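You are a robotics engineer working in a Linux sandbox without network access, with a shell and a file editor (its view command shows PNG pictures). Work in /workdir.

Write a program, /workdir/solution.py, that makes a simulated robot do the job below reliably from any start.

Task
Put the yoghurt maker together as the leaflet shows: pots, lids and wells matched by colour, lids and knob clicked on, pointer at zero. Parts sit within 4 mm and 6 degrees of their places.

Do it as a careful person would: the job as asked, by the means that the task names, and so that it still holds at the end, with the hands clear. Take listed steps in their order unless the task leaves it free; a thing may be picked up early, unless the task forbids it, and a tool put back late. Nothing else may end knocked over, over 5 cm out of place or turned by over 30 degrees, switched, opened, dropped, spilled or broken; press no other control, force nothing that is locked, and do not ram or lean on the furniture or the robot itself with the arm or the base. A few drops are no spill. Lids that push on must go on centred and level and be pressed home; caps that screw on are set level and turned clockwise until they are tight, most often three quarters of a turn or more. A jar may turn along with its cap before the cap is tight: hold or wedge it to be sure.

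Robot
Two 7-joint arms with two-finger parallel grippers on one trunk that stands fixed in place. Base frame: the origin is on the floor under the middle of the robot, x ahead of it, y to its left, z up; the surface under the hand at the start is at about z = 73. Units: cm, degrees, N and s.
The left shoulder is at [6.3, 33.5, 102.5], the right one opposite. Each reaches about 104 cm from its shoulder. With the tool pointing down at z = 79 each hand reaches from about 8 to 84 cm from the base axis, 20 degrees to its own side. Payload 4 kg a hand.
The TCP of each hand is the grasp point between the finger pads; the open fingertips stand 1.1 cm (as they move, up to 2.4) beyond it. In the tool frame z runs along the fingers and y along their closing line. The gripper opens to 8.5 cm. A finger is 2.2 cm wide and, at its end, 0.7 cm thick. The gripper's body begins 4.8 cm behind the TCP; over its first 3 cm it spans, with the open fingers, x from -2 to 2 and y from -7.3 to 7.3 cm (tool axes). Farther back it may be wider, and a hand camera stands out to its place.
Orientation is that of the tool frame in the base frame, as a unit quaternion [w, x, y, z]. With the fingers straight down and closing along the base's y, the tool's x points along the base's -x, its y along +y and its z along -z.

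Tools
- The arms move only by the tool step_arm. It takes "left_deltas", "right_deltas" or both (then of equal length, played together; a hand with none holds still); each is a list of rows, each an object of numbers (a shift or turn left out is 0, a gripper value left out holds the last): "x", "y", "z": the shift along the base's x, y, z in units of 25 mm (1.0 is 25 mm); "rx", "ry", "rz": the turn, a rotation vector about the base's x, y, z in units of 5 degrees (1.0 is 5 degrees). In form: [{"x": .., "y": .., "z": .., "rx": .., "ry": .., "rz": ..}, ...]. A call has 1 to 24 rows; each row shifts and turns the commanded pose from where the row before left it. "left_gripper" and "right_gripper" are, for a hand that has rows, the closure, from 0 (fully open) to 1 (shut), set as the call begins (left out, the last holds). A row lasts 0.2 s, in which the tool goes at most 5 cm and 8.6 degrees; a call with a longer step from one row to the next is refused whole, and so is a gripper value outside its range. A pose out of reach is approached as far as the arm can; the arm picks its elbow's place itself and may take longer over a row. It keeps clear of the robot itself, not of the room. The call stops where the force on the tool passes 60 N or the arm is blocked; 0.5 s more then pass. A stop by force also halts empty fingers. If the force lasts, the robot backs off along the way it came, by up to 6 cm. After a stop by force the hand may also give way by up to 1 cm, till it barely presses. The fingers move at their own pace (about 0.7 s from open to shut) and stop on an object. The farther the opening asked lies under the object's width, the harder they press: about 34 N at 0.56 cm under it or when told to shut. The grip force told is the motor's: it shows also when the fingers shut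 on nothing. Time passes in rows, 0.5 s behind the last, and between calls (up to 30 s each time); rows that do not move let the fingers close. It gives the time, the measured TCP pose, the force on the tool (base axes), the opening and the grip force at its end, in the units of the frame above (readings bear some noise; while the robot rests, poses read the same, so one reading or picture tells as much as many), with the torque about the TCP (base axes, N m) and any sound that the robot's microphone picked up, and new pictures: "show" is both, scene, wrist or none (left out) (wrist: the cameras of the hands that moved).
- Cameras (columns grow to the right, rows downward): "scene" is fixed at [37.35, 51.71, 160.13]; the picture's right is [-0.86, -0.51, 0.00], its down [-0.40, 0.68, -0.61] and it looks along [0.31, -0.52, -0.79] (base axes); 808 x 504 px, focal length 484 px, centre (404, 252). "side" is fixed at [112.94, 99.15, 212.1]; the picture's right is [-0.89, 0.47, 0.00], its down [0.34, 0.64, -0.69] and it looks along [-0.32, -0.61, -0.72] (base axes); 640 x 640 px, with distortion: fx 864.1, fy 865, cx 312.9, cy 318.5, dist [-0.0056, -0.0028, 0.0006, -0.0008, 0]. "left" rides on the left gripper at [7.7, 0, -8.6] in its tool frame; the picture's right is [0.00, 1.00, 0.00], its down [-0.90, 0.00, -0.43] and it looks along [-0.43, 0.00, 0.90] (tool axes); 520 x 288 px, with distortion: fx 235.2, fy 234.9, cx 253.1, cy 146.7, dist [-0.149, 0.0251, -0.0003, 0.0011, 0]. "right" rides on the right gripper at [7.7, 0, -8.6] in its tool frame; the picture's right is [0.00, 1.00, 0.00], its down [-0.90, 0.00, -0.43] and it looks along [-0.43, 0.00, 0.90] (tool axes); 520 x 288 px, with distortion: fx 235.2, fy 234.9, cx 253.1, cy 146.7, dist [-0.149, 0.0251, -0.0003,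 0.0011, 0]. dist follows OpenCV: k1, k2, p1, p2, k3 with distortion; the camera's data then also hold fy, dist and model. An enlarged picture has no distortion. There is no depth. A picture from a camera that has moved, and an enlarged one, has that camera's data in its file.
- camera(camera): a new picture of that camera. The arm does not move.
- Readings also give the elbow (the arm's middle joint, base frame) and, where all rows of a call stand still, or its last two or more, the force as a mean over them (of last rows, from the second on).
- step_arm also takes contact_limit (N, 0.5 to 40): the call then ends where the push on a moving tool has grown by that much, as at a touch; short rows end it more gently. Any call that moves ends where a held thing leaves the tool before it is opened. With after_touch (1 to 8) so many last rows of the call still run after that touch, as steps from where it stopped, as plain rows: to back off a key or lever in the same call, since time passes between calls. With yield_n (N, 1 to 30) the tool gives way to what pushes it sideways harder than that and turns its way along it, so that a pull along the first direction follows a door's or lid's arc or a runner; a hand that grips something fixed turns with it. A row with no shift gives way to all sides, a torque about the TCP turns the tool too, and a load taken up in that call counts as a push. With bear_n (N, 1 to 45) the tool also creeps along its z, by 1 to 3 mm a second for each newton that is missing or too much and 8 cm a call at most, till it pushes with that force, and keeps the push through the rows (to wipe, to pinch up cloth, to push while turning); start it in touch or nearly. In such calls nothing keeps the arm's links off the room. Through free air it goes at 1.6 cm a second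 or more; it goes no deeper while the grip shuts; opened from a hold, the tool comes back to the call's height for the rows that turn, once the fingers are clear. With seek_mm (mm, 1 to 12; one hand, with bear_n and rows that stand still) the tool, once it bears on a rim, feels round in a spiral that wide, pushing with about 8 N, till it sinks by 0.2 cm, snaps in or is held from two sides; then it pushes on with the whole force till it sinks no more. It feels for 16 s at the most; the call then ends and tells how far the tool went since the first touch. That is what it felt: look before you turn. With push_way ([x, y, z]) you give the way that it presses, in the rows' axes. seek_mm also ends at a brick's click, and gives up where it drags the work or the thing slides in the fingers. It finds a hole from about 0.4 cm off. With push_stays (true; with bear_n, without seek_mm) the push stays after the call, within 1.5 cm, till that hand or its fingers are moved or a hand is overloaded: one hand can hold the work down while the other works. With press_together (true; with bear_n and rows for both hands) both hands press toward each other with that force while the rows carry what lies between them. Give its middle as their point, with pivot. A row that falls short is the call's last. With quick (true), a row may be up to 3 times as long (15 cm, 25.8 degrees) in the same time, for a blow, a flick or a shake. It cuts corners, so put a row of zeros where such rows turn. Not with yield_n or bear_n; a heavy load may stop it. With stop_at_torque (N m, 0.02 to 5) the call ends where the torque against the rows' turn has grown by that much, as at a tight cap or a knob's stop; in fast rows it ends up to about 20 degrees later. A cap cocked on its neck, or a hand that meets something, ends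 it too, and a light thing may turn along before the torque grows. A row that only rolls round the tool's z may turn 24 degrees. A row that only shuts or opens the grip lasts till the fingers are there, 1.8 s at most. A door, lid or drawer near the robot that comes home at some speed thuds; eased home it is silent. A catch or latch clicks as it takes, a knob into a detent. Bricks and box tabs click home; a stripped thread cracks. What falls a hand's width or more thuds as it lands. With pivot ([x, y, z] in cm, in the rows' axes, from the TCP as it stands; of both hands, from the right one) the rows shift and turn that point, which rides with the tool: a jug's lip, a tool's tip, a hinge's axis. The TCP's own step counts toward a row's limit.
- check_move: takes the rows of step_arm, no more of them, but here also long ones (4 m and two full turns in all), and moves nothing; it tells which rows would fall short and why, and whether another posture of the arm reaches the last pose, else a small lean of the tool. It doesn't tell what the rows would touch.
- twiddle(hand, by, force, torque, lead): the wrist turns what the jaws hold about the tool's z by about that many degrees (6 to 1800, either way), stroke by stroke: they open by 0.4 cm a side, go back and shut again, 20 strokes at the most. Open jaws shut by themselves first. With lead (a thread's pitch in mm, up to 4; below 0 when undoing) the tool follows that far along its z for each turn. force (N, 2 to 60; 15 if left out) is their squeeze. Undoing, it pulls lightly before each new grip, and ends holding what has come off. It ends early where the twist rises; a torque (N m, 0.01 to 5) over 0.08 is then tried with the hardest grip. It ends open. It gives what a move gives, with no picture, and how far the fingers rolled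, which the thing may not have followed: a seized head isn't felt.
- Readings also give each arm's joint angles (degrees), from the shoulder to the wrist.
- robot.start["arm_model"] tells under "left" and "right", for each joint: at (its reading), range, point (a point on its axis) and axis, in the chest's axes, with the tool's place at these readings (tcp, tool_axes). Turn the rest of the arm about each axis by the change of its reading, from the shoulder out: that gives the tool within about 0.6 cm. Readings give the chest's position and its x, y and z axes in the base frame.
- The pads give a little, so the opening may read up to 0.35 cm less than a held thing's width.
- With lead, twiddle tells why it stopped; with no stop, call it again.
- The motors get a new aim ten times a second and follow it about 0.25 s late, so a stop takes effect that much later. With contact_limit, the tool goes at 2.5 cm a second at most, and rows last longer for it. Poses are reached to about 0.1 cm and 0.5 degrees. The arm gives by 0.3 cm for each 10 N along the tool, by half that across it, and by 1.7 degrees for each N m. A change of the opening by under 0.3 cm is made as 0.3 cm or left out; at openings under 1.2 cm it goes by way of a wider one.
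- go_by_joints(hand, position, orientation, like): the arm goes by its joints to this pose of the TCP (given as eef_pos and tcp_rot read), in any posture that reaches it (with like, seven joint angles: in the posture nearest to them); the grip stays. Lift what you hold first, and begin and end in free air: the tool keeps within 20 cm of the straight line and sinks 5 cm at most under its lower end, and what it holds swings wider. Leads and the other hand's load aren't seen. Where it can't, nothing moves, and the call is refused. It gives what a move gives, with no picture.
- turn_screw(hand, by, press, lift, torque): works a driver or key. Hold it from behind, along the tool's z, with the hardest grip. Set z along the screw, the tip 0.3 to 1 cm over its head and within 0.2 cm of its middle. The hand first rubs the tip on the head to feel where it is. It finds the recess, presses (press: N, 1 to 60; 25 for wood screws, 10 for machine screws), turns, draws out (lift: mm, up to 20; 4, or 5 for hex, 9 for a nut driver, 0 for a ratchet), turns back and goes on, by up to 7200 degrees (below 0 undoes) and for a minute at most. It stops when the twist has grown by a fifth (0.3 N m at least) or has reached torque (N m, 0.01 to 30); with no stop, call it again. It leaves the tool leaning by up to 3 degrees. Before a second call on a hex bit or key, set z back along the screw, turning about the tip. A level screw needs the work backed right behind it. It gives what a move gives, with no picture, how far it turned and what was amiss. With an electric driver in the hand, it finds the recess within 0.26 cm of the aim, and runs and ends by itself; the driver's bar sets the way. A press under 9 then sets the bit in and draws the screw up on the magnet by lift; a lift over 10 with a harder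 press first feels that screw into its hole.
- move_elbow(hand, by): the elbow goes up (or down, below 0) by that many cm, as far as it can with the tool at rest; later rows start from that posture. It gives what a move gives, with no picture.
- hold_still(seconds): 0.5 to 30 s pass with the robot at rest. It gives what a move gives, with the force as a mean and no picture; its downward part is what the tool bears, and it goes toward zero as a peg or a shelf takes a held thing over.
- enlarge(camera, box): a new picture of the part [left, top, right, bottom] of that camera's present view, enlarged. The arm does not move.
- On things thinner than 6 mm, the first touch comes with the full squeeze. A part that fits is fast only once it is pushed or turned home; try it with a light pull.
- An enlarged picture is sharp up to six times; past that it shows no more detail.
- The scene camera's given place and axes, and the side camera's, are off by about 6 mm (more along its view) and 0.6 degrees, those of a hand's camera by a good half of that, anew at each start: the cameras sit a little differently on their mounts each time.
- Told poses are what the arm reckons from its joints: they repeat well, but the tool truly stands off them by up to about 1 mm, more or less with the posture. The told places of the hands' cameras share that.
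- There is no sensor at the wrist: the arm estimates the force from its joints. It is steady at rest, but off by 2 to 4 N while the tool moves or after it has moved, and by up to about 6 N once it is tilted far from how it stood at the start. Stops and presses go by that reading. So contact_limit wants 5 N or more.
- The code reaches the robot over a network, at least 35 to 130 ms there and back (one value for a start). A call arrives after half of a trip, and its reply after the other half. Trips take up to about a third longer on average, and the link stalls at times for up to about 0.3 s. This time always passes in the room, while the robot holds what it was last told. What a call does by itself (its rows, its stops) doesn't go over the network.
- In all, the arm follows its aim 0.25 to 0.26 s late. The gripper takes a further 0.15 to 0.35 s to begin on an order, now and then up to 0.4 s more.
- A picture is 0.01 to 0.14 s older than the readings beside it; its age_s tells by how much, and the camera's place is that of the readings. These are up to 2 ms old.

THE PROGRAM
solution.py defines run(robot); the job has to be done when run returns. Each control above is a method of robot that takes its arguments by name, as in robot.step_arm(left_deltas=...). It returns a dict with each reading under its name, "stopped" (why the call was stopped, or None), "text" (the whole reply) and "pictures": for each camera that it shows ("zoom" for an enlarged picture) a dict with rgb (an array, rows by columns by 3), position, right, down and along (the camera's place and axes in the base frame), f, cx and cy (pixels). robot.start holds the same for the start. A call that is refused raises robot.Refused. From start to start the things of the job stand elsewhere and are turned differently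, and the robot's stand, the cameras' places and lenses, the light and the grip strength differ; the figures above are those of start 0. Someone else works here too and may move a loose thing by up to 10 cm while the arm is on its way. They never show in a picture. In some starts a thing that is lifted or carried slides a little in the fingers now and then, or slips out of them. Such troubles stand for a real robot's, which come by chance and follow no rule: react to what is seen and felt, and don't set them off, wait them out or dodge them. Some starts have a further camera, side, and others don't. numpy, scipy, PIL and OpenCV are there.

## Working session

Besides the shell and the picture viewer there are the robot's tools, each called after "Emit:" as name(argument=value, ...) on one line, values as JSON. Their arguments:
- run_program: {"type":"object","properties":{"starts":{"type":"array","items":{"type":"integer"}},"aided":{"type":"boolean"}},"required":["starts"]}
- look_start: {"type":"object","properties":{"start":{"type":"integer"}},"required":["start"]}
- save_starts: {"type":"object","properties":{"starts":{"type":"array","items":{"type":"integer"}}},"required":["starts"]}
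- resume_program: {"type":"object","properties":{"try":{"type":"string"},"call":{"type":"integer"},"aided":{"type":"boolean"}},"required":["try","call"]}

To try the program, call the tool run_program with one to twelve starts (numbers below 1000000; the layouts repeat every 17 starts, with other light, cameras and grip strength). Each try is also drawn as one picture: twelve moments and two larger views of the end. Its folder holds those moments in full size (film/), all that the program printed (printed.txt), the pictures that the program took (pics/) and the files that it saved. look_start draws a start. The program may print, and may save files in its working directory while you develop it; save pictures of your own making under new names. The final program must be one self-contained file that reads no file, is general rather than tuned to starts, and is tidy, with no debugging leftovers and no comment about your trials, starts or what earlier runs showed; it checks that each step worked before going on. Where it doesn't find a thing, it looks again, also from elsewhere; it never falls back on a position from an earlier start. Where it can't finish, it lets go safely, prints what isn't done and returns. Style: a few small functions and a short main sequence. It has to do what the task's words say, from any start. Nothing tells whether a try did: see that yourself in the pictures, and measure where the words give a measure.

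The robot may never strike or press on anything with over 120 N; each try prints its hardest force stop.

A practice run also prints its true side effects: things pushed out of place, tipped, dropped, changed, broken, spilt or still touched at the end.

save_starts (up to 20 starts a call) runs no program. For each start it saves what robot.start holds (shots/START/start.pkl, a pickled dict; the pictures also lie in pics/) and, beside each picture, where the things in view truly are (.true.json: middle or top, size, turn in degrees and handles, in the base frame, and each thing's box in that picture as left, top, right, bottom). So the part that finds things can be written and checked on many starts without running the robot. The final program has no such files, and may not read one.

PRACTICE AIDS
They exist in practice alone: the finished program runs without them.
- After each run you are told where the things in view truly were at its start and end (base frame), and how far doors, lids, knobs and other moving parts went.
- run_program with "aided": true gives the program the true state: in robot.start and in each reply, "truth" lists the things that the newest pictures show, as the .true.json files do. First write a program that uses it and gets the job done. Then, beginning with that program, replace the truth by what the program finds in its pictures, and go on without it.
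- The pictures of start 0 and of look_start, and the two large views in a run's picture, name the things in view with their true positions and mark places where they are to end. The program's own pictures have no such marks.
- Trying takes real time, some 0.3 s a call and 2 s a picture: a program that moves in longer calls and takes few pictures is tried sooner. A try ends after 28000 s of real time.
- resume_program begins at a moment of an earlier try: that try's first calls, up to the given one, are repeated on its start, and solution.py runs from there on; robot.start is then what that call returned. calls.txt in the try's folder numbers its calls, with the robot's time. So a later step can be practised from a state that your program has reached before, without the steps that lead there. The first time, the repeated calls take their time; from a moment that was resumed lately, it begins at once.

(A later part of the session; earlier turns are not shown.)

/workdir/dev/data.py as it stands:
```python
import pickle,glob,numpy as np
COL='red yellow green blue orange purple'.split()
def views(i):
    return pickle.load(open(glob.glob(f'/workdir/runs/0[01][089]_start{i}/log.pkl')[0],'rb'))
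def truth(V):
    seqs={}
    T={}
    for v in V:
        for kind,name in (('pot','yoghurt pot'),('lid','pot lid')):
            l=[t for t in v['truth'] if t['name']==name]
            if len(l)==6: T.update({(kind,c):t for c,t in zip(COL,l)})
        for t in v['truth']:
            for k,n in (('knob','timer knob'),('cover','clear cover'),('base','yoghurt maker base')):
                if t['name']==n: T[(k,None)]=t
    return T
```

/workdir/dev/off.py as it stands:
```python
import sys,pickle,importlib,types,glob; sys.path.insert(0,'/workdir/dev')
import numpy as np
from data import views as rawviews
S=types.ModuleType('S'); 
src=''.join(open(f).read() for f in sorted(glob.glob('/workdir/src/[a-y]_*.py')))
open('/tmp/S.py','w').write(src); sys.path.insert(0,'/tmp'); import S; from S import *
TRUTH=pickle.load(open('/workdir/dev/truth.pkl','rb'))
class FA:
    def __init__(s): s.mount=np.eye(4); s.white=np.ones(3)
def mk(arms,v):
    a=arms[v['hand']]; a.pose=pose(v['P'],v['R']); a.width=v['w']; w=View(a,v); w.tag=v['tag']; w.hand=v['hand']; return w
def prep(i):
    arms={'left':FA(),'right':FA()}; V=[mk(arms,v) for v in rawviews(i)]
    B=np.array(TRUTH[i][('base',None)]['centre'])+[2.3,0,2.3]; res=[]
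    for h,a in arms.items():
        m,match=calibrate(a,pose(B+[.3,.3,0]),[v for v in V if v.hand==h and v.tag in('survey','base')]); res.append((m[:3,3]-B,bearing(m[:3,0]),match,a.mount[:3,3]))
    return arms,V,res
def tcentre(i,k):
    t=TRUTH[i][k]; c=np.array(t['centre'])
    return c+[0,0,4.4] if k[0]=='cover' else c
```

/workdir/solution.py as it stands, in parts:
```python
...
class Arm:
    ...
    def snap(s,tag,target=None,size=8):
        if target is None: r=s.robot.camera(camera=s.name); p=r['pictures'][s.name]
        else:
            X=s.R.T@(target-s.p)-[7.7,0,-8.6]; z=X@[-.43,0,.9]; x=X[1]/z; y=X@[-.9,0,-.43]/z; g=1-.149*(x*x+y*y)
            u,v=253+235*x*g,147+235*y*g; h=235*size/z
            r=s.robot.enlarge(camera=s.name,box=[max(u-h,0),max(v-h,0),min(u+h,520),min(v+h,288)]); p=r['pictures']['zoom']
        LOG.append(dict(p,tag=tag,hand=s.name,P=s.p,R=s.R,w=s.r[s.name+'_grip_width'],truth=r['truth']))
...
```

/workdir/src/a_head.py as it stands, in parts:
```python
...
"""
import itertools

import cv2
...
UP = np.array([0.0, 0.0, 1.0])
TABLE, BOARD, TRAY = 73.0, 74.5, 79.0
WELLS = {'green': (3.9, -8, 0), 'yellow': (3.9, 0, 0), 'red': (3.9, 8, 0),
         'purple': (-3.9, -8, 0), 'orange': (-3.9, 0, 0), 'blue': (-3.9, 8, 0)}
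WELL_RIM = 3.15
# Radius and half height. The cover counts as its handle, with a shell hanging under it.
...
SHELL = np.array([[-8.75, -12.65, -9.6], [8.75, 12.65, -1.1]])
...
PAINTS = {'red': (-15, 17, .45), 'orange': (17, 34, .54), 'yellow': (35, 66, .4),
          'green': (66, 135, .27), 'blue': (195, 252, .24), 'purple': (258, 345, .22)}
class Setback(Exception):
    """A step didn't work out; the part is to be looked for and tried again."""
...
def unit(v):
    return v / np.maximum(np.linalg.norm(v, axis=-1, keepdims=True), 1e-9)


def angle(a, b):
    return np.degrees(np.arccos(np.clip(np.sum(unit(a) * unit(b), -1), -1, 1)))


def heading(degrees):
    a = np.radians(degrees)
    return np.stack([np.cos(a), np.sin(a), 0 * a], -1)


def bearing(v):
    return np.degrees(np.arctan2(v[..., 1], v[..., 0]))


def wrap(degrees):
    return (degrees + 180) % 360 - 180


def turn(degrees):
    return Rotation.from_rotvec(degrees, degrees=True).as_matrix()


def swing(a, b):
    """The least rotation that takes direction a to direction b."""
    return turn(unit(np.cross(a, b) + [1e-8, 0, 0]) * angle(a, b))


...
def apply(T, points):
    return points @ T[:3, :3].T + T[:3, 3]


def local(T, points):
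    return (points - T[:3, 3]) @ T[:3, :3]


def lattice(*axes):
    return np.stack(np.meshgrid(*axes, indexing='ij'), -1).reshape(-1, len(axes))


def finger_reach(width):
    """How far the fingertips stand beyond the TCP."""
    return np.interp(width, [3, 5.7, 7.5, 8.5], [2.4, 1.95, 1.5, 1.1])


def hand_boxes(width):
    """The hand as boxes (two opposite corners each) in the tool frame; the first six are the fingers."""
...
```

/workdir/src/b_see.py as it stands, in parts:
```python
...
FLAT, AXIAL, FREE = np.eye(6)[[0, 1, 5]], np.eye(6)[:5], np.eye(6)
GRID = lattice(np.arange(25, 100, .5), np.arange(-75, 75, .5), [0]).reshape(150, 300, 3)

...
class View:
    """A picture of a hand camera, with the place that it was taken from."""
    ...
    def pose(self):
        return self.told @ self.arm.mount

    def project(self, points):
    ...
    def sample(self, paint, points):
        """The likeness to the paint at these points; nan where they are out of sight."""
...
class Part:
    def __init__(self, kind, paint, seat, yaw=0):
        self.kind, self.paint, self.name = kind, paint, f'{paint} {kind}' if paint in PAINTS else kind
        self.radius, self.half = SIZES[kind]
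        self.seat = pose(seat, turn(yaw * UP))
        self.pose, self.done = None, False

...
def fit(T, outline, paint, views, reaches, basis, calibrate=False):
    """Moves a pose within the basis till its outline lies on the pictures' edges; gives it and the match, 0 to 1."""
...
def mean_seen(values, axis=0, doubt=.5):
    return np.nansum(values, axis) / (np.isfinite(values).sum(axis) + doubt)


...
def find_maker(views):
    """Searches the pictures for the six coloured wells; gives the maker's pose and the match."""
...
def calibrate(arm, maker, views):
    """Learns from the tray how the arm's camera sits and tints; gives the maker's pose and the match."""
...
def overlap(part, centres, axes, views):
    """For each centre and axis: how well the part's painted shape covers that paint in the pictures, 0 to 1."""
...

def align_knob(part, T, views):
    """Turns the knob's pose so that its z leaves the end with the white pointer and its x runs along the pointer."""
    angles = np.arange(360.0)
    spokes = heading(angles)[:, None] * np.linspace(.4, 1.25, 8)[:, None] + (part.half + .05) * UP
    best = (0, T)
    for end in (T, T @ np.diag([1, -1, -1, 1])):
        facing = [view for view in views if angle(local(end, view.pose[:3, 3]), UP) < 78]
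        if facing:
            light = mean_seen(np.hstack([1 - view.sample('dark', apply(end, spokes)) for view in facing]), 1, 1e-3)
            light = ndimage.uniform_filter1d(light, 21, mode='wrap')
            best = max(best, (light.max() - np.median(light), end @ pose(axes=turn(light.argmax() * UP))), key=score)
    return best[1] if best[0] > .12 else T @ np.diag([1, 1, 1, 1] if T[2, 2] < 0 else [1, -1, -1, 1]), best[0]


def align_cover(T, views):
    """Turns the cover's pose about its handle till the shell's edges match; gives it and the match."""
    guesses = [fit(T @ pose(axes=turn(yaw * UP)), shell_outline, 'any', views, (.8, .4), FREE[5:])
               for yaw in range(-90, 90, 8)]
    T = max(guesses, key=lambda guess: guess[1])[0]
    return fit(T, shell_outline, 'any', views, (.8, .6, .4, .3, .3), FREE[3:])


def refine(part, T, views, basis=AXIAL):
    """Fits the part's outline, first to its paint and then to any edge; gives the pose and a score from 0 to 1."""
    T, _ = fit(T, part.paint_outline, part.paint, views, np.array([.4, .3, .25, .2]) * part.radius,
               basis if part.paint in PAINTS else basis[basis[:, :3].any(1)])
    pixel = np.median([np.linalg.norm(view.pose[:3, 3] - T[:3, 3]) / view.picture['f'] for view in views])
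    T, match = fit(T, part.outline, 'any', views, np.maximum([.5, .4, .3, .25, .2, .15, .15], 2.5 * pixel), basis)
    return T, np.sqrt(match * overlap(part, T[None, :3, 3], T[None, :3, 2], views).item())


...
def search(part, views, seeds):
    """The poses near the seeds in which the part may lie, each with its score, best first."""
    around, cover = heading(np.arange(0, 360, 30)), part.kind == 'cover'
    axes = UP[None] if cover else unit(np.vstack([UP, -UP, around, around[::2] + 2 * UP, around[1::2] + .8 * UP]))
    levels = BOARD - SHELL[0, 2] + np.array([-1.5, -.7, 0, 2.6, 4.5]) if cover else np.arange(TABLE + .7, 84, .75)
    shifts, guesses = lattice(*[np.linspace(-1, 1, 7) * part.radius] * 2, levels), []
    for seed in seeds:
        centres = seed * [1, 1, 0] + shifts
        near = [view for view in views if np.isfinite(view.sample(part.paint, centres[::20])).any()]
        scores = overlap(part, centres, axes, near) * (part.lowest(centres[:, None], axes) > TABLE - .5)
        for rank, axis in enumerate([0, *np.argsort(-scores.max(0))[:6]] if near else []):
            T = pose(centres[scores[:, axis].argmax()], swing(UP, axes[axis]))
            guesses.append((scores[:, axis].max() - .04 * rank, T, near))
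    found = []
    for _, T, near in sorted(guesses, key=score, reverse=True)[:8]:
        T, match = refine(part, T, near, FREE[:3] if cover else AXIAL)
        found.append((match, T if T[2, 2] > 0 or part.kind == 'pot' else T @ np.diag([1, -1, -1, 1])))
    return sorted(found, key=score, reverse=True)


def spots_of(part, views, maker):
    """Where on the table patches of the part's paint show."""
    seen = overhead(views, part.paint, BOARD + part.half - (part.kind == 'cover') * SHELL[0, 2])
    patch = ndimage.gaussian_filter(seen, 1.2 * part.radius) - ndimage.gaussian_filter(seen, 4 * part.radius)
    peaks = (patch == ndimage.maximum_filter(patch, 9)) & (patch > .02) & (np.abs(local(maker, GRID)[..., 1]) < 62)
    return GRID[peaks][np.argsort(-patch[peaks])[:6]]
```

```bash
cd /workdir && python - <<'E'
s=open('src/b_see.py').read()
a=s.index('def align_knob('); b=s.index('def align_cover(')
s=s[:a]+'''def align_knob(part, T, views):
    """Turns the knob's pose so that z leaves the end with the white pointer and x runs along the pointer."""
    def light(end, points, views):
        return np.array([1 - view.sample('dark', apply(end, points + (part.half + .05) * UP)) for view in views])

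    ends, along, aside = [], np.linspace(.35, 1.15, 9), np.linspace(-.45, .45, 31)
    for end in (T, T @ FLIP):
        facing = [view for view in views if angle(local(end, view.pose[:3, 3]), UP) < 76]
        if not facing:
            ends.append((.13, end))
            continue
        spokes = mean_seen(light(end, heading(np.arange(0, 360, 3.0))[:, None] * along[:, None], facing), (0, 2), 1e-3)
        end = end @ pose(axes=turn(3 * ndimage.uniform_filter1d(spokes, 7, mode='wrap').argmax() * UP))
        bar = np.nan_to_num(light(end, lattice(along, aside, [0]), facing)).reshape(-1, 9, 31)
        bar = np.maximum(bar - (np.median(bar, 2, keepdims=True) + bar.max(2, keepdims=True)) / 2, 1e-6)
        slope = np.polyfit(along, np.mean(bar @ aside / bar.sum(2), 0), 1)[0]
        ends.append((spokes.max() - np.median(spokes), end @ pose(axes=turn(np.degrees(np.arctan(slope)) * UP))))
    return max(ends, key=score)[1]


'''+s[b:]
s=s.replace("T @ np.diag([1, -1, -1, 1])","T @ FLIP")
s=s.replace("self.pose, self.done = None, False","self.pose, self.clicked, self.done = None, False, False")
s=s.replace("& (np.abs(local(maker, GRID)[..., 1]) < 62)","& (np.abs(local(maker, GRID)[..., 1]) < -WALL)")
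s=s.replace("np.arange(25, 100, .5)","np.arange(20, 95, .5)")
open('src/b_see.py','w').write(s)
s=open('src/a_head.py').read()
s=s.replace("TABLE, BOARD, TRAY = 73.0, 74.5, 79.0\n","""FLIP = np.diag([1.0, -1, -1, 1])
TABLE, BOARD, TRAY, CLEAR = 73.0, 74.5, 79.0, 86.5
# Around the maker, in its own frame: the board, its deck and its tray as boxes, the wall and the leaflet's foot.
BLOCKS = np.array([[(-19.9, -43, -20), (13.1, 43, BOARD - TRAY)], [(-14.1, -13.3, -20), (9.5, 13.3, -1.9)],
                   [(-8.2, -12, -20), (8.2, 12, 0)]])
WALL, LEAFLET = -63.0, np.array([15.0, -11.0])
""")
s=s.replace("WELL_RIM = 3.15","WELL_RIM, SHAFT = 3.15, (-11.5, -7.5, 0)")
s=s.replace('''def lattice(''','''def raised(T, height):
    return pose(height * UP) @ T


def spins(degrees):
    return np.array([pose(axes=turn(a * UP)) for a in degrees])


def lattice(''')
open('src/a_head.py','w').write(s)
E
cat > src/c_arm.py <<'E'
# ---------------------------------------------------------------- moving

def frame(lean, yaw):
    """Tool axes with the fingers down and the camera toward yaw, then leant by a level vector of degrees."""
    return turn(np.cross(lean, UP)) @ turn(yaw * UP) @ FLIP[:3, :3]


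def lean_and_yaw(T):
    lean = unit(T[:3, 2] * [1, 1, 0]) * angle(T[:3, 2], -UP)
    return lean, bearing(turn(np.cross(UP, lean)) @ T[:3, 0])


class Arm:
    """One arm with its camera; part is what it holds, and held is that part's pose in the tool frame."""

    def __init__(self, robot, name):
        self.robot, self.name = robot, name
        model = robot.start['arm_model'][name]
        joints = np.array([*model['point'], model['tcp']])
        self.shoulder = robot.start['chest position'] + joints[1]
        self.links = np.linalg.norm(np.diff(joints[1::2], axis=0), axis=1)
        self.roll_sign = np.sign(np.dot(model['axis'][6], joints[6] - joints[7]))
        self.home = pose((30, 1.2 * self.shoulder[1], 112), frame(0 * UP, 0))
        self.mount, self.white, self.part, self.held = np.eye(4), np.ones(3), None, None
        self.read(robot.start)
        self.first_pose, self.first_view = self.pose, View(self, robot.start['pictures'][name])

    def read(self, reply):
        axes = Rotation.from_quat(np.roll(reply[self.name + '_tcp_rot'], -1)).as_matrix()
        self.pose = pose(reply[self.name + '_eef_pos'], axes)
        self.width, self.roll = reply[self.name + '_grip_width'], reply[self.name + '_joint angles'][6]
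        self.heard = ' '.join(line for line in reply['text'].splitlines() if line.startswith('heard'))

    def step(self, rows=({},), **options):
        """One call of step_arm; gives why it stopped, or None."""
        reply = self.robot.step_arm(**{self.name + '_deltas': list(rows)}, **options)
        self.read(reply)
        if self.part and self.width < 2 * self.part.radius - .8:
            self.part = None
            raise Setback('it slipped out of the fingers')
        if self.part and ('snap' in self.heard or 'pop' in self.heard):
            self.part.clicked = self.heard.rfind('snap') > self.heard.rfind('pop')
        return reply['stopped']

    def grip(self, opening):
        self.part = None
        self.step(**{self.name + '_gripper': float(np.clip(1 - opening / 8.5, 0, 1))})

    def wrist(self, tools):
        return tools[..., :3, 3] - self.links[2] * tools[..., :3, 2] - self.shoulder

    def move(self, goal, stride=4.5, **options):
        """Goes straight to the goal, rolling the way round that the last joint allows."""
        (lean, yaw), (goal_lean, goal_yaw) = lean_and_yaw(self.pose), lean_and_yaw(goal)
        now, neutral = bearing(self.wrist(self.pose)) + self.roll_sign * self.roll, bearing(self.wrist(goal))
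        yaw, goal_yaw = now + wrap(yaw - now), neutral + wrap(goal_yaw - neutral)
        shift = (goal - self.pose)[:3, 3]
        count = 1 + int(max(np.linalg.norm(shift) / stride, (np.linalg.norm(goal_lean - lean) + abs(goal_yaw - yaw)) / 8))
        path = [frame(*stage) for stage in zip(np.linspace(lean, goal_lean, count + 1), np.linspace(yaw, goal_yaw, count + 1))]
        turns = [Rotation.from_matrix(b @ a.T).as_rotvec(degrees=True) for a, b in zip(path, path[1:])]
        rows = [dict(zip(('x', 'y', 'z', 'rx', 'ry', 'rz'), np.r_[shift / count / 2.5, t / 5].tolist())) for t in turns] + [{}]
        return any(self.step(rows[first:first + 24], **options) for first in range(0, len(rows), 24))

    def miss(self, goal):
        """How far the tool is from the goal, with 6 degrees counting as 1 cm."""
        gap = np.linalg.inv(goal) @ self.pose
        return max(np.linalg.norm(gap[:3, 3]), np.degrees(Rotation.from_matrix(gap[:3, :3]).magnitude()) / 6)

    def settle(self, goal, within=.1):
        for _ in range(3):
            if self.miss(goal) > within:
                self.move(goal)
        if self.miss(goal) > within + .5:
            raise Setback(f'the {self.name} arm fell short')

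    def lower(self, goal):
        """Goes slowly to the goal; tells whether something was touched on the way."""
        return self.move(goal, stride=.5, contact_limit=8)

    def aloft(self, T):
        """The pose raised till the hand and its load pass over everything on the table."""
        lowest = apply(T, np.vstack([lattice(*box.T) for box in hand_boxes(0)]))[:, 2].min()
        if self.part:
            load = T @ self.held
            lowest = min(lowest, load[2, 3] + SHELL[0, 2] - 1 if self.part.kind == 'cover' else
                         self.part.lowest(load[:3, 3], load[:3, 2]))
        return raised(T, max(CLEAR - lowest, 0))

    def rise(self):
        if self.miss(self.aloft(self.pose)) > .5:
            self.move(self.aloft(self.pose), stride=2.5)

    def travel(self, goal, within=1.0):
        """Rises, then goes over everything to the place above the goal."""
        self.rise()
        self.settle(self.aloft(goal), within)

    def look(self, target=None, size=0):
        """A picture of the hand's camera; with a target, enlarged to this many cm around it."""
        if target is None:
            return View(self, self.robot.camera(camera=self.name)['pictures'][self.name])
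        lens, target = self.first_view, apply(self.first_pose, local(self.pose, target))
        half = lens.picture['f'] * size / local(lens.pose, target)[2]
        limit = np.array(lens.picture['rgb'].shape[1::-1])
        centre = np.clip(lens.project(target), 0, limit)
        box = np.r_[np.maximum(centre - half, 0), np.minimum(centre + half, limit)]
        return View(self, self.robot.enlarge(camera=self.name, box=box.tolist())['pictures']['zoom'])

    def strain(self, tools):
        """A cost for how awkward each tool pose is for the arm; infinite where it is out of reach."""
        wrist, (upper, fore, _) = self.wrist(tools), self.links
        near = np.linalg.norm(wrist, axis=1)
        far = np.maximum(near, np.linalg.norm(wrist + np.maximum(CLEAR + 4 - tools[:, 2, 3:], 0) * UP, axis=1))
        along, way = (upper ** 2 - fore ** 2 + near ** 2) / (2 * near), unit(wrist)
        elbow = way * along[:, None] + unit(UP - way * way[:, 2:]) * np.sqrt(np.maximum(upper ** 2 - along ** 2, 0))[:, None]
        bend = angle(wrist - elbow, tools[:, :3, 2])
        camera = tools[:, :3, 0] + (tools[:, :3, 2] - UP) * tools[:, 2:3, 0] / (1 - tools[:, 2:3, 2] + 1e-9)
        roll = np.abs(wrap(bearing(camera) - bearing(wrist)))
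        excess = np.array([(far - upper - fore + 13) / 11.5, (42 - near) / 12, (bend - 90) / 24, roll / 155,
                           (22 - self.shoulder[0] - wrist[:, 0]) / 10])
        cost = 5 * np.sum(np.maximum(excess, 0) ** 3, 0) + (angle(tools[:, :3, 2], -UP) / 25) ** 2
        return np.where(excess.max(0) < 1, cost, np.inf)


E
cat > src/d_plan.py <<'E'
# ---------------------------------------------------------------- planning

def box_distance(points, box):
    beyond = np.abs(points - box.mean(0)) - (box[1] - box[0]) / 2
    return np.linalg.norm(np.maximum(beyond, 0), axis=-1)


def part_distance(part, points):
    """How far the points are from the part and from the room under it."""
    points = local(part.pose, np.maximum(points, [-np.inf, -np.inf, part.pose[2, 3] + (part.kind == 'cover') * SHELL[0, 2]]))
    aside, along = np.hypot(points[..., 0], points[..., 1]) - part.radius, np.abs(points[..., 2]) - part.half
    distance = np.hypot(np.maximum(aside, 0), np.maximum(along, 0))
    return np.minimum(distance, box_distance(points, SHELL)) if part.kind == 'cover' else distance


def hand_points(part):
    """Points on the hand's surface, with the fingers both shut on the part and opened around it."""
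    boxes, points = [*hand_boxes(2 * part.radius)[:2], *hand_boxes(part.opening)], []
    for box, spacing in zip(boxes, [.8] * 4 + [1.2] * 2 + [2.2] * 8):
        inside = lattice(*[np.linspace(a, b, 2 + int(abs(b - a) / spacing)) for a, b in box.T])
        points.append(inside[np.isclose(inside[:, None], box).any((1, 2))])
    return np.vstack(points)


def grip_on(part, slant):
    """The tool's pose in the part's frame, with the fingers closing along y and slanting from the part's axis."""
    axes = turn([0, slant, 0]) @ FLIP[:3, :3]
    sin, end = np.sin(np.radians(slant)), 1 if abs(slant) < 100 else -1
    if part.kind == 'pot':
        level, aside, beyond = 1.4, 0, 1.8
    elif abs(sin) > .8:
        level, aside, beyond = 0, 0, 1.0
    else:
        aside, beyond = np.clip(1.4 * sin, -.7, .7), 0
        level = .3 - part.half + (1.1 - abs(aside)) * abs(sin)
    return pose(end * level * UP - axes @ [end * aside, 0, finger_reach(2 * part.radius) - beyond], axes)


def square_up(T, closing):
    """The part's pose spun about its axis till its y runs along this closing line."""
    return T @ spins([bearing(closing @ T[:3, :3]) - 90])[0]


class Bench:
    """What is known of the table: the maker's pose and the parts, in the leaflet's order."""

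    def __init__(self, robot):
        self.arms = [Arm(robot, 'right'), Arm(robot, 'left')]
        self.parts = [Part(kind, paint, WELLS[paint] + height * UP)
                      for row in (list(WELLS)[:3], list(WELLS)[3:])
                      for kind, height in (('pot', 1.5), ('lid', 4.5)) for paint in row]
        self.parts += [Part('knob', 'slate', SHAFT - .85 * UP, 90), Part('cover', 'white', 7.7 * UP)]
        self.maker, self.doubt, self.random = None, 0, np.random.default_rng(0)

    def use(self, arm):
        """Gets the other arm out of this one's way."""
        for other in self.arms:
            if other is not arm:
                other.travel(other.home)

    def gaps(self, points, but):
        """How far the points are from the table, the maker, the wall, the leaflet and each part but one."""
        around = local(self.maker, points)
        x, y, z = np.moveaxis(around, -1, 0)
        leaflet = np.maximum(.9 * (LEAFLET[0] + .5 * (z + TRAY - TABLE) - x), LEAFLET[1] - y)
        low, high = points.reshape(-1, 3).min(0) - 18, points.reshape(-1, 3).max(0) + 18
        others = [part for part in self.parts if part is not but and part.pose is not None
                  and np.all((low < part.pose[:3, 3]) & (part.pose[:3, 3] < high))]
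        return np.array([points[..., 2] - TABLE, y - WALL, leaflet, *[box_distance(around, block) for block in BLOCKS],
                         *[part_distance(part, points) for part in others]])

    def cost(self, arm, tools, part):
        """A cost for each tool pose, from the arm's strain and the hand's clearance; infinite where it can't be."""
        cost = arm.strain(tools) + self.random.uniform(0, self.doubt, len(tools))
        within = np.isfinite(cost)
        if within.any():
            points = hand_points(part) @ tools[within, :3, :3].transpose(0, 2, 1) + tools[within, None, :3, 3]
            gaps = self.gaps(points, part).min(2)
            cost[within] += np.where(gaps.min(0) > .1, 8 * np.exp(-gaps / .35).sum(0), np.inf)
        return cost

    def seats(self, part):
        """The poses in which the part is rightly seated."""
        return self.maker @ part.seat @ spins(range(0, 360, part.symmetry))

    def rests(self, part):
        """Poses on free, flat spots in which the part can be set down, upright or on its side, and their costs."""
        size = 15.5 if part.kind == 'cover' else 4.0
        spots = lattice(np.arange(-16, 24, 2.0), np.arange(WALL + 10, -WALL - 8, 2.0), [BOARD - TRAY])
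        inside = box_distance(spots, BLOCKS[0] + [(4, 4, 0), (-4, -4, 0)]) == 0
        flat = inside | (box_distance(spots, BLOCKS[0]) > size)
        spots = apply(self.maker, spots - (BOARD - TABLE) * ~inside[:, None] * UP)[flat]
        gaps = self.gaps(spots + 2 * UP, part)
        room = np.delete(gaps, [0, 3], 0).min(0) - size
        costs = np.where(room > .5, 4 / (1 + np.abs(room)) + .04 * np.linalg.norm(spots - self.maker[:3, 3], axis=1), np.inf)
        poses = []
        while len(poses) < 200 and np.isfinite(costs.min()):
            spot, cost = spots[costs.argmin()], costs.min()
            costs[np.linalg.norm(spots - spot, axis=1) < 8] = np.inf
            for yaw, tilt in itertools.product(range(0, 360, 30), (0,) if part.kind == 'cover' else (0, 90, -90)):
                axes = turn(yaw * UP) @ turn([0, tilt, 0])
                height = -SHELL[0, 2] if part.kind == 'cover' else part.radius if tilt else part.half
                poses.append((cost + (25 + 3 * axes[0, 2] if tilt else 0), pose(spot + height * UP, axes)))
        return np.array([T for _, T in poses]).reshape(-1, 4, 4), np.array([cost for cost, _ in poses])

    def plan_grip(self, part):
        """The arm and the tool pose to pick the part with, and whether that grip can seat it too."""
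        upright = angle(part.pose[:3, 2], UP) < 10
        level = square_up(part.pose, np.cross(UP, part.pose[:3, 2]) + [0, 1e-6, 0])
        turns = np.linalg.inv(part.pose) @ level @ spins(range(0, 360, 15))
        picks, plans = [], []
        for arm, slant in itertools.product(self.arms, range(-150, 151, 10)):
            grips = turns @ grip_on(part, slant)
            tools = part.pose @ grips
            fair = (np.abs(tools[:, 2, 1]) < .06) & (tools[:, 2, 2] < -.55)
            costs = np.full(len(tools), np.inf)
            costs[fair] = self.cost(arm, tools[fair], part)
            if np.isfinite(costs).any():
                picks.append((costs.min(), arm, slant, tools[costs.argmin()]))
            if np.isfinite(costs).any() and abs(slant) <= 50:
                seated = self.maker @ part.seat @ grips
                seating = self.cost(arm, seated, part) + (slant / 15) ** 2
                costs += np.tile(seating.reshape(-1, part.symmetry // 15).min(0), 360 // part.symmetry)
                plans.append((costs.min(), arm, tools[costs.argmin()], True))
        detour = 20 if upright else 6
        rests, rest_costs = self.rests(part)
        for cost, arm, slant, tool in sorted(picks, key=score):
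            if len(rests) and cost + detour + 5 < min(map(score, plans), default=np.inf):
                resting = self.cost(arm, rests @ grip_on(part, slant), part) + rest_costs
                plans.append((cost + detour + resting.min(), arm, tool, False))
        if not np.isfinite(min(map(score, plans), default=np.inf)):
            raise Setback('the fingers find no room around it')
        return min(plans, key=score)[1:]

    def plan_place(self, arm, poses, costs=0):
        """Of these poses for the held part, the one that suits the arm best."""
        costs = costs + self.cost(arm, poses @ np.linalg.inv(arm.held), arm.part)
        if not np.isfinite(costs).any():
            raise Setback('the hand finds no room to put it')
        return poses[costs.argmin()]

    def plan_looks(self, part):
        """An arm and two tool poses that see the part from different sides."""
        centre, cover = part.pose[:3, 3], part.kind == 'cover'
        arm = min(self.arms, key=lambda arm: np.linalg.norm(arm.shoulder - centre))
        out = bearing(centre - arm.shoulder)
        axes = [frame(turn(out * UP) @ lean, out) for lean in lattice(np.arange(-20, 56, 7.5), np.arange(-30, 31, 7.5), [0])]
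        tools = np.array([arm.aloft(pose(centre - (24 if cover else 16) * R[:, 2], R)) for R in axes])
        costs = .5 * self.cost(arm, tools, part)
        rays = unit((tools @ np.linalg.inv(arm.first_pose) @ arm.first_view.pose)[:, :3, 3] - centre)
        first, second = rays[:, None], rays[None]
        pairs = costs[:, None] + costs + ((angle(first, second) - 50) / 6) ** 2 + (angle(first + second, UP) / 10) ** 2
        pairs -= 10 * np.abs((first - second) @ (part.pose[:3, 2] * [1, 1, 0]))
        return arm, tools[list(np.unravel_index(pairs.argmin(), pairs.shape))]


E
cat > src/e_steps.py <<'E'
# ---------------------------------------------------------------- the steps

def scan(bench, arm):
    """Pictures of this arm's side of the table; after setbacks they are taken from elsewhere."""
    bench.use(arm)
    arm.rise()
    arm.grip(8.5)
    views, side, shift = [], np.sign(arm.shoulder[1]), bench.random.uniform(-1, 1, 3) * min(3 * bench.doubt, 5)
    for x, y, lean in ((36, 40, 22), (58, 40, 30), (58, 20, 30), (58, 0, 30), (38, 0, 22), (36, 20, 22)):
        arm.travel(pose((x + shift[0], side * (y - abs(shift[1])), 106), frame(heading(0) * lean, 5 * shift[2])), 3)
        views.append(arm.look())
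    return views


def learn_maker(bench):
    """Finds the maker and tunes both hand cameras on its wells; gives the pictures of the table."""
    table, found = [], []
    for arm in bench.arms:
        views = scan(bench, arm)
        maker, match = find_maker(table + views)
        if match < .15:
            raise Setback('the maker is not in sight')
        centre, close = maker[:3, 3], []
        out, reach = bearing(centre - arm.shoulder), np.linalg.norm((centre - arm.shoulder)[:2])
        for aside, roll, distance in ((-20, -45, 22), (0, -85, 11), (0, 85, 11), (20, 45, 22)):
            axes = frame(heading(out) * np.interp(reach, [40, 85], [0, 40]) + heading(out + 90) * aside, out + roll)
            arm.travel(pose(centre - distance * axes[:, 2], axes), 3)
            close.append(arm.look(centre, 10))
        maker, match = calibrate(arm, maker, views + close)
        if match < .15:
            raise Setback('the wells are not clearly seen')
        table += views
        found.append(maker)
    bench.maker = pose(np.mean(found, 0)[:3, 3], turn(bearing(np.mean(found, 0)[:3, 0]) * UP))
    return table


def survey(bench):
    """Looks over the whole table and finds the maker and all parts that aren't seated yet."""
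    if bench.maker is None:
        views = learn_maker(bench)
    else:
        views = [view for arm in bench.arms for view in scan(bench, arm)]
        maker, match = fit(bench.maker, wells_outline, 'dark', views, (1, .8, .6, .6), FLAT)
        if np.linalg.norm((maker - bench.maker)[:3, 3]) > .5:
            bench.maker = find_maker(views)[0]
    options = []
    for part in bench.parts:
        part.pose = bench.seats(part)[0] if part.done else None
        for match, T in [] if part.done else search(part, views, spots_of(part, views, bench.maker)):
            if match > .3 and part.kind == 'cover':
                T, shell = align_cover(T, views)
                match *= min(shell / .2, 1)
            options.append((match + .1 * (part.kind == 'lid'), part, T))
    for match, part, T in sorted(options, key=score, reverse=True):
        others = [other for other in bench.parts if other.pose is not None and 'cover' not in (part.kind, other.kind)]
        if part.pose is None and match > .3 and all(part_distance(other, T[:3, 3]) > 0 or other.done and part.kind == 'lid' for other in others):
            part.pose = T


def inspect(bench, part):
    """Looks closely at the part from two sides and renews its pose."""
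    if part.pose is None:
        raise Setback('it is not in sight')
    arm, tools = bench.plan_looks(part)
    bench.use(arm)
    centre, views, cover = part.pose[:3, 3], [], part.kind == 'cover'
    for tool in sorted(tools, key=arm.miss):
        arm.travel(tool, 2)
        if arm.width < 8:
            arm.grip(8.5)
        views.append(arm.look(centre, 16 if cover else 1.5 * part.radius + 2.5))
    match, T = refine(part, part.pose, views, FREE[:3] if cover else AXIAL)
    if match < .6 or part.kind == 'knob':
        match, T = max([(match + .03, T), *search(part, views, [centre])], key=score)
    if match < .3:
        raise Setback('it is not where it was')
    if cover:
        T = align_cover(T, views)[0]
    if angle(T[:3, 2], UP) < (2.5 if cover else 10):
        T = pose(T[:3, 3], swing(T[:3, 2], UP) @ T[:3, :3])
        T = refine(part, T, views, FREE[:3])[1]
    part.pose = align_knob(part, T, views) if part.kind == 'knob' else T


def basis_in(T, shifts, turns=()):
    """A basis for fit from directions in the base frame."""
    return np.array([[*shift @ T[:3, :3], 0, 0, 0] for shift in shifts] + [[0, 0, 0, *axis @ T[:3, :3]] for axis in turns])


def pick(bench, arm, part, tool):
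    """Takes a last look from just above the part, grips it and lifts it."""
    bench.use(arm)
    arm.travel(tool, .4)
    arm.grip(part.opening)
    hover = 3.3 + part.half * (1 if part.kind == 'pot' else .8)
    if arm.lower(raised(tool, hover)):
        raise Setback('something is in the way')
    view = arm.look(part.pose[:3, 3], part.radius + 3)
    match, T = refine(part, part.pose, [view], basis_in(part.pose, np.eye(3)[:2]))
    if match < .3 or np.linalg.norm((T - part.pose)[:3, 3]) > 1:
        raise Setback('it has moved')
    tool, part.pose = pose((T - part.pose)[:3, 3]) @ tool, T
    arm.settle(raised(tool, hover), .12)
    if arm.lower(tool) and arm.miss(tool) > .5:
        raise Setback('the fingers met something')
    arm.settle(tool, .15)
    arm.grip(0)
    if abs(arm.width - 2 * part.radius + .05) > .35:
        arm.grip(part.opening)
        raise Setback('the grip missed it')
    held = np.linalg.inv(arm.pose) @ part.pose
    axis = held[:3, 2]
    arm.part, arm.held = part, pose(held[:3, 3] * [1, 0, 1], swing(axis, axis * [1, 0, 1]) @ held[:3, :3])
    arm.rise()


def check_grip(arm):
    """Looks at the held part and notes how it has slid in the fingers."""
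    part, expected, (x, y, z) = arm.part, arm.pose @ arm.held, arm.pose[:3, :3].T
    if part.kind == 'cover':
        return
    views = [arm.look(expected[:3, 3], part.radius + 2.5)]
    guesses = [pose(shift * z) @ expected @ pose(axes=turn(tilt * y @ expected[:3, :3]))
               for shift, tilt in itertools.product((0, .8), (0, -15, 15))]
    match, T = max((refine(part, guess, views, basis_in(guess, (x, z), (y,))) for guess in guesses), key=score)
    if match > .35:
        arm.held = np.linalg.inv(arm.pose) @ (align_knob(part, T, views) if part.kind == 'knob' else T)


def carry(bench, arm, choices):
    """Brings the held part over the best of the poses that choices gives; gives the tool pose that puts it there."""
    arm.travel(bench.plan_place(arm, *choices()) @ np.linalg.inv(arm.held))
    check_grip(arm)
    tool = bench.plan_place(arm, *choices()) @ np.linalg.inv(arm.held)
    arm.travel(tool, .3)
    return tool


def let_go(arm):
    part = arm.part
    part.pose = arm.pose @ arm.held
    arm.grip(part.opening)
    arm.rise()


def seat(bench, arm):
    """Lowers the held part into its seat, feels for the seat where it catches, and presses till it clicks."""
    part = arm.part
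    for _ in range(3):
        tool = carry(bench, arm, lambda: (bench.seats(part),))
        if not arm.lower(raised(tool, 3)):
            arm.settle(raised(tool, 3))
            arm.lower(raised(tool, -1.2))
        for _ in range(3):
            height = (arm.pose - tool)[2, 3]
            if part.clicked or height > 2.6 or height < .5 and not part.snaps:
                break
            arm.step([{}] * 4, bear_n=30 if part.snaps else 10, seek_mm=6, push_way=[0, 0, -1])
        if part.clicked or (arm.pose - tool)[2, 3] < .5:
            return let_go(arm)
        arm.rise()
    raise Setback('it does not go into its seat')


def set_aside(bench, arm):
    """Sets the held part down on a free spot, upright if the grip allows."""
    part, (rests, costs) = arm.part, bench.rests(arm.part)
    arm.rise()
    tool = carry(bench, arm, lambda: (rests @ np.linalg.inv(square_up(arm.held, np.eye(3)[1])) @ arm.held, costs))
    arm.lower(raised(tool, -1))
    if (arm.pose - tool)[2, 3] > 1:
        raise Setback('the spot is not free')
    let_go(arm)


def press_home(bench, part):
    """Presses a part that lies on its seat home with the shut fingertips."""
    options = []
    for arm, slant in itertools.product(bench.arms, (0, -15, 15, -30, 30)):
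        axes = turn([0, slant, 0]) @ FLIP[:3, :3]
        tools = part.pose @ spins(range(0, 360, 30)) @ pose(part.half * UP - axes @ [np.sign(slant), 0, finger_reach(0)], axes)
        costs = bench.cost(arm, tools, part) + abs(slant) / 3
        options.append((costs.min(), arm, tools[costs.argmin()]))
    _, arm, tool = min(options, key=score)
    bench.use(arm)
    arm.travel(tool, .15)
    arm.grip(0)
    arm.lower(raised(tool, -1))
    if abs((arm.pose - tool)[2, 3]) > .8:
        raise Setback('the fingertips did not meet it')
    arm.step([{}] * 6, bear_n=40, push_way=[0, 0, -1])
    part.clicked = True
    arm.rise()


def is_seated(bench, part):
    gaps = np.linalg.inv(bench.seats(part)) @ part.pose
    twist = np.abs(bearing(gaps[:, :3, 0])).min() if part.symmetry > 15 else 0
    return np.abs(gaps[0, :3, 3]).max() < .55 and angle(gaps[0, :3, 2], UP) < 6 and twist < 4.5


def recover(bench):
    """Frees the hands: sets down what they hold, if need be right where they are."""
    for arm in bench.arms:
        for _ in range(3):
            with contextlib.suppress(Setback):
                if arm.part:
                    set_aside(bench, arm)
        with contextlib.suppress(Setback):
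            if arm.part:
                arm.lower(raised(arm.pose, TABLE - arm.pose[2, 3]))
                let_go(arm)
        arm.rise()


def install(bench, part):
    """Works on one part till a close look shows it seated; tells whether it is."""
    lost = part.pose is None
    for _ in range(12):
        try:
            if lost:
                survey(bench)
            lost = False
            inspect(bench, part)
            if not is_seated(bench, part):
                arm, tool, direct = bench.plan_grip(part)
                part.clicked = False
                pick(bench, arm, part, tool)
                (seat if direct else set_aside)(bench, arm)
            elif part.snaps and not part.clicked:
                press_home(bench, part)
            else:
                part.pose, part.done, bench.doubt = bench.seats(part)[0], True, 0
                return True
        except (Setback, bench.arms[0].robot.Refused) as reason:
            print(f'{part.name}: {reason}; looking again')
            recover(bench)
            lost, bench.doubt = True, bench.doubt + 1
    return False


def run(robot):
    bench = Bench(robot)
    for part in bench.parts:
        if not install(bench, part):
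            break
    recover(bench)
    for arm in bench.arms:
        arm.move(arm.home)
    missing = [part.name for part in bench.parts if not part.done]
    print('Not done: ' + ', '.join(missing) if missing else 'The yoghurt maker is put together.')
E
python - <<'E'
s=open('/workdir/src/b_see.py').read()
s=s.replace("        self.seat = pose(seat, turn(yaw * UP))\n","""        self.opening, self.snaps = 2 * self.radius + 1.4, kind in ('lid', 'knob')
        self.seat, self.symmetry = pose(seat, turn(yaw * UP)), {'knob': 360, 'cover': 180}.get(kind, 15)
""")
s=s.replace("    return T, np.sqrt(match * overlap(part, T[None, :3, 3], T[None, :3, 2], views).item())","    return np.sqrt(match * overlap(part, T[None, :3, 3], T[None, :3, 2], views).item()), T")
s=s.replace("        T, match = refine(part, T, near,","        match, T = refine(part, T, near,")
s=s.replace("gives the pose and a score from 0 to 1","gives a score from 0 to 1 and the pose")
open('/workdir/src/b_see.py','w').write(s)
s=open('/workdir/src/a_head.py').read()
s=s.replace("import itertools\n","import contextlib\nimport itertools\n")
open('/workdir/src/a_head.py','w').write(s)
E
cat > src/z_debug.py <<'E'


# ======================= dev logging =======================
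import pickle as _pk, time as _time, traceback as _tb
_L = dict(views=[], events=[], truth=[], out=[], tag='start', clock=0, ncall=0, T={})
_NAMES = {'pot': 'yoghurt pot', 'lid': 'pot lid', 'knob': 'timer knob', 'cover': 'clear cover'}
_print = print
def _say(*a):
    _L['out'].append(f"[{_L['ncall']:3d} {_L['clock']:5.0f}] " + ' '.join(str(x) for x in a))
def print(*a):
    _say('PRINT', *a); _print(*a)
def _r(v, n=2): return np.round(np.asarray(v, float), n).tolist()
def _err(part, T):
    c = T[:3, 3] - (4.4 * T[:3, 2] if part.kind == 'cover' else 0)
    ts = [t for t in _L['truth'] if t['name'] == _NAMES[part.kind]]
    if not ts: return f'at {_r(c,1)} tilt {angle(T[:3,2],UP):.0f}'
    t = min(ts, key=lambda t: np.linalg.norm(c - t['centre']))
    s = f"at {_r(c,1)} err {_r(c - t['centre'])} tilt {angle(T[:3,2],UP):.1f}/{t['tilt']}"
    if part.kind == 'knob': s += f" yawerr {wrap(bearing(T[:3,0]) - t['yaw'] - 180):.1f}"
    if part.kind == 'cover': s += f" yawerr {wrap(2 * (bearing(T[:3,1]) - t['yaw'])) / 2:.1f}"
    return s
class _Robot:
    def __init__(s, robot): s._r, s.start, s.Refused = robot, robot.start, robot.Refused
    def __getattr__(s, name):
        f = getattr(s._r, name)
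        def call(**k):
            _L['ncall'] += 1
            r = f(**k); _L['clock'] = r.get('clock', _L['clock'])
            if r.get('pictures') and 'truth' in r: _L['truth'] = r['truth']
            if name == 'step_arm':
                h = 'left' if 'left_deltas' in k else 'right'
                heard = [l for l in r['text'].splitlines() if l.startswith('heard') or 'since the first touch' in l]
                if r['stopped'] or heard:
                    _say('     ', h, {a: b for a, b in k.items() if a in ('bear_n', 'contact_limit')}, r[h + '_eef_pos'], 'w', r[h + '_grip_width'], 'F', _r(r[h + '_contact_force'], 0), heard, (r['stopped'] or '')[:110])
            return r
        return call
_look = Arm.look
def _look2(self, target=None, size=0):
    v = _look(self, target, size)
    _L['views'].append(dict(v.picture, tag=_L['tag'], hand=self.name, P=self.pose[:3, 3], R=self.pose[:3, :3], w=self.width, truth=_L['truth'], mount=self.mount, white=self.white, target=target, call=_L['ncall'], held=self.held if self.part else None,
                            poses={p.name: p.pose for p in _L['bench'].parts}, maker=_L['bench'].maker))
    return v
Arm.look = _look2
_binit = Bench.__init__
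def _binit2(self, robot):
    _binit(self, robot); _L['bench'] = self
Bench.__init__ = _binit2
_refine = refine
def refine(part, T, views, basis=AXIAL):
    r = _refine(part, T, views, basis); _L['best'] = max(_L.get('best', 0), r[0]); return r
def _wrap(name, after):
    f = globals()[name]
    def g(*a):
        part = next((x for x in a if isinstance(x, Part)), None) or next((x.part for x in a if isinstance(x, Arm)), None)
        old = _L['tag']; _L['tag'] = (name, part.name if part else None); _L['best'] = 0; t = _time.process_time()
        arm = next((x for x in a if isinstance(x, Arm)), None); before = arm.held if arm else None
        try: r = f(*a)
        except Exception as e:
            _say(name, part.name if part else '', 'RAISED', repr(e), f"best {_L['best']:.2f}"); raise
        finally: _L['tag'] = old
        _say(name, part.name if part else '', after(part, arm, before, r), f"best {_L['best']:.2f} cpu {_time.process_time() - t:.1f}")
        return r
    globals()[name] = g
_wrap('learn_maker', lambda p, a, b, r: f"maker {_r(_L['bench'].maker[:3,3])} yaw {bearing(_L['bench'].maker[:3,0]):.2f} mounts {[_r(x.mount[:3,3]) for x in _L['bench'].arms]}")
_wrap('survey', lambda p, a, b, r: '; '.join(f"{q.name} {None if q.pose is None else (_r(q.pose[:3,3],1), round(float(angle(q.pose[:3,2],UP))))}" for q in _L['bench'].parts if not q.done))
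_wrap('inspect', lambda p, a, b, r: _err(p, p.pose) + f" seat {_r(p.pose[:3,3] - _L['bench'].seats(p)[0][:3,3]) if np.linalg.norm(p.pose[:3,3] - _L['bench'].seats(p)[0][:3,3]) < 3 else ''}")
_wrap('pick', lambda p, a, b, r: _err(p, p.pose) + f' w {a.width}')
_wrap('check_grip', lambda p, a, b, r: f"prior {_err(p, a.pose @ b)} | new {_err(p, a.pose @ a.held)} | d {_r((a.held - b)[:3,3])} {angle(a.held[:3,2], b[:3,2]):.1f}")
for _n in ('seat', 'set_aside', 'press_home'): _wrap(_n, lambda p, a, b, r: f"{_r(p.pose[:3,3] - _L['bench'].seats(p)[0][:3,3])} clicked {p.clicked}")
_pg = Bench.plan_grip
def _pg2(self, part):
    t = _time.process_time(); arm, tool, direct = _pg(self, part); lean, yaw = lean_and_yaw(tool)
    _say('plan', part.name, arm.name, 'direct' if direct else 'ASIDE', 'lean', _r(lean[:2], 0), 'yaw', round(float(yaw)), f'cpu {_time.process_time() - t:.1f}')
    return arm, tool, direct
Bench.plan_grip = _pg2
_run = run
def run(robot):
    try: _run(_Robot(robot))
    except Exception: _say(_tb.format_exc()); _print(_tb.format_exc()[-600:])
    finally:
        open('log.txt', 'w').write('\n'.join(_L['out']) + '\n')
        for v in _L['views']: v['rgb'] = cv2.imencode('.png', v['rgb'])[1]
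        _pk.dump(_L['views'], open('views.pkl', 'wb'))
E
cat > dev/build.sh <<'E'
#!/bin/sh
# build.sh [final]
cd /workdir
if [ "$1" = final ]; then cat src/[a-y]_*.py > solution.py; else cat src/[a-z]_*.py > solution.py; fi
python -c "import ast;ast.parse(open('solution.py').read())" && wc -l solution.py
E
chmod +x dev/build.sh; dev/build.sh
cat > /tmp/t6.py <<'E'
import sys,time; sys.path.insert(0,'/workdir/dev')
from off import *
from multiprocessing import Pool
class R: pass
def go(i):
    r=R(); r.start=pickle.load(open(f'/workdir/shots/{i}/start.pkl','rb')); b=Bench(r); TT=TRUTH[i]; s=f'{i}:'
    b.maker=pose(np.array(TT[('base',None)]['centre'])+[2.3,0,2.3])
    AX={(0,'yellow pot'):(0,-1,0),(11,'yellow pot'):(0,-1,0),(8,'green pot'):(1,-.14,0),(8,'purple pot'):(1,0,0),(15,'red pot'):(1,0,0),(5,'green pot'):(.26,0,.97),(13,'green pot'):(.34,0,.94),(16,'red pot'):(.33,0,.95),(10,'purple lid'):(0,-.45,.89),(4,'knob'):(-.67,0,.74)}
    for j in (7,8,13,14): AX[(j,'knob')]=(-1,0,0)
    for p in b.parts:
        k=(p.kind,p.paint if p.paint in PAINTS else None); t=TT[k]
        p.pose=pose(tcentre(i,k),swing(UP,unit(np.array(AX.get((i,p.name),UP),float)))@turn(UP*(t['yaw']+(180 if p.kind=='knob' else 90))))
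    t0=time.process_time()
    for p in b.parts:
        for n in range(4):
            b.plan_looks(p)
            try: arm,tool,direct=b.plan_grip(p)
            except Setback as e: s+=f' {p.name} FAIL;'; break
            c1=b.cost(arm,tool[None],p)[0]; arm.part=p; arm.held=np.linalg.inv(tool)@p.pose
            if direct: T=b.plan_place(arm,b.seats(p))
            else:
                rests,costs=b.rests(p); T=b.plan_place(arm,rests@np.linalg.inv(square_up(arm.held,np.eye(3)[1]))@arm.held,costs)
            t2=T@np.linalg.inv(arm.held); c2=b.cost(arm,t2[None],p)[0]; arm.part=None
            a1,a2=angle(tool[:3,2],-UP),angle(t2[:3,2],-UP)
            if a1>11 or a2>11 or c1+c2>13 or not direct: s+=f' {p.name} {arm.name[0]} {a1:.0f}/{a2:.0f} c{c1:.0f}/{c2:.0f}'+('' if direct else f' ASIDE{T[:3,3].round(0).tolist()} t{angle(T[:3,2],UP):.0f}')+';'
            p.pose=T
            if direct: break
        p.pose=b.seats(p)[0]; p.done=True
    print(s,'%.0fs'%(time.process_time()-t0),flush=True)
Pool(2).map(go,range(17))
E
export OMP_NUM_THREADS=1; python /tmp/t6.py
```

```text
1005 solution.py
0: green pot r 30/30 c2/2; yellow pot r 0/0 c5/1 ASIDE[66.0, -48.0, 77.0] t90; yellow pot r 50/40 c6/3 ASIDE[66.0, -48.0, 78.0] t0; red pot r 20/20 c1/2; red lid r 20/20 c4/5; purple pot r 20/20 c2/1; orange lid l 20/20 c5/5; cover l 20/20 c1/2; 8s
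3: 10s
1: red pot r 20/20 c1/2; 9s
4: green pot r 20/20 c1/1; yellow pot r 20/20 c1/2; red pot r 20/20 c1/4; knob r 12/30 c3/5 ASIDE[55.0, -22.0, 75.0] t0; 8s
5: green pot r 25/40 c3/3; yellow pot r 20/20 c1/3; red pot r 30/30 c2/4; 4s
2: 10s
6: 5s
9: 9s
7: red pot r 20/20 c1/2; knob r 40/50 c8/8 ASIDE[50.0, -22.0, 75.0] t0; 10s
10: green pot r 20/20 c3/2; yellow pot r 20/20 c1/6; red pot r 30/30 c1/7; green lid l 20/20 c4/5; blue pot l 20/20 c1/2; purple lid r 17/10 c4/5; 7s
11: yellow pot r 0/0 c3/1 ASIDE[61.0, -20.0, 77.0] t90; yellow pot l 20/70 c11/10 ASIDE[61.0, 32.0, 78.0] t0; 8s
8: green pot r 20/20 c2/3 ASIDE[58.0, -46.0, 76.0] t90; green pot r 0/0 c2/1 ASIDE[58.0, -46.0, 76.0] t90; green pot r 40/50 c6/7 ASIDE[78.0, -18.0, 76.0] t0; green pot r 20/20 c1/1; red pot r 20/20 c1/2; purple pot r 10/10 c3/3 ASIDE[46.0, -18.0, 77.0] t90; purple pot r 50/40 c6/3; knob r 40/50 c8/8 ASIDE[50.0, -22.0, 75.0] t0; 13s
12: green pot r 20/20 c1/1; red pot r 20/20 c2/2; 6s
15: red pot r 10/10 c2/3 ASIDE[61.0, -12.0, 77.0] t90; red pot r 10/80 c3/12 ASIDE[39.0, 38.0, 78.0] t0; 10s
13: green pot FAIL; red pot r 20/20 c1/2; knob r 40/50 c8/8 ASIDE[50.0, -22.0, 75.0] t0; 9s
16: red pot r 1/20 c1/1; 9s
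14: green pot r 20/20 c1/1; yellow pot r 20/20 c1/2; red pot r 20/20 c1/4; knob r 40/50 c7/8 ASIDE[55.0, -22.0, 75.0] t0; 9s
```

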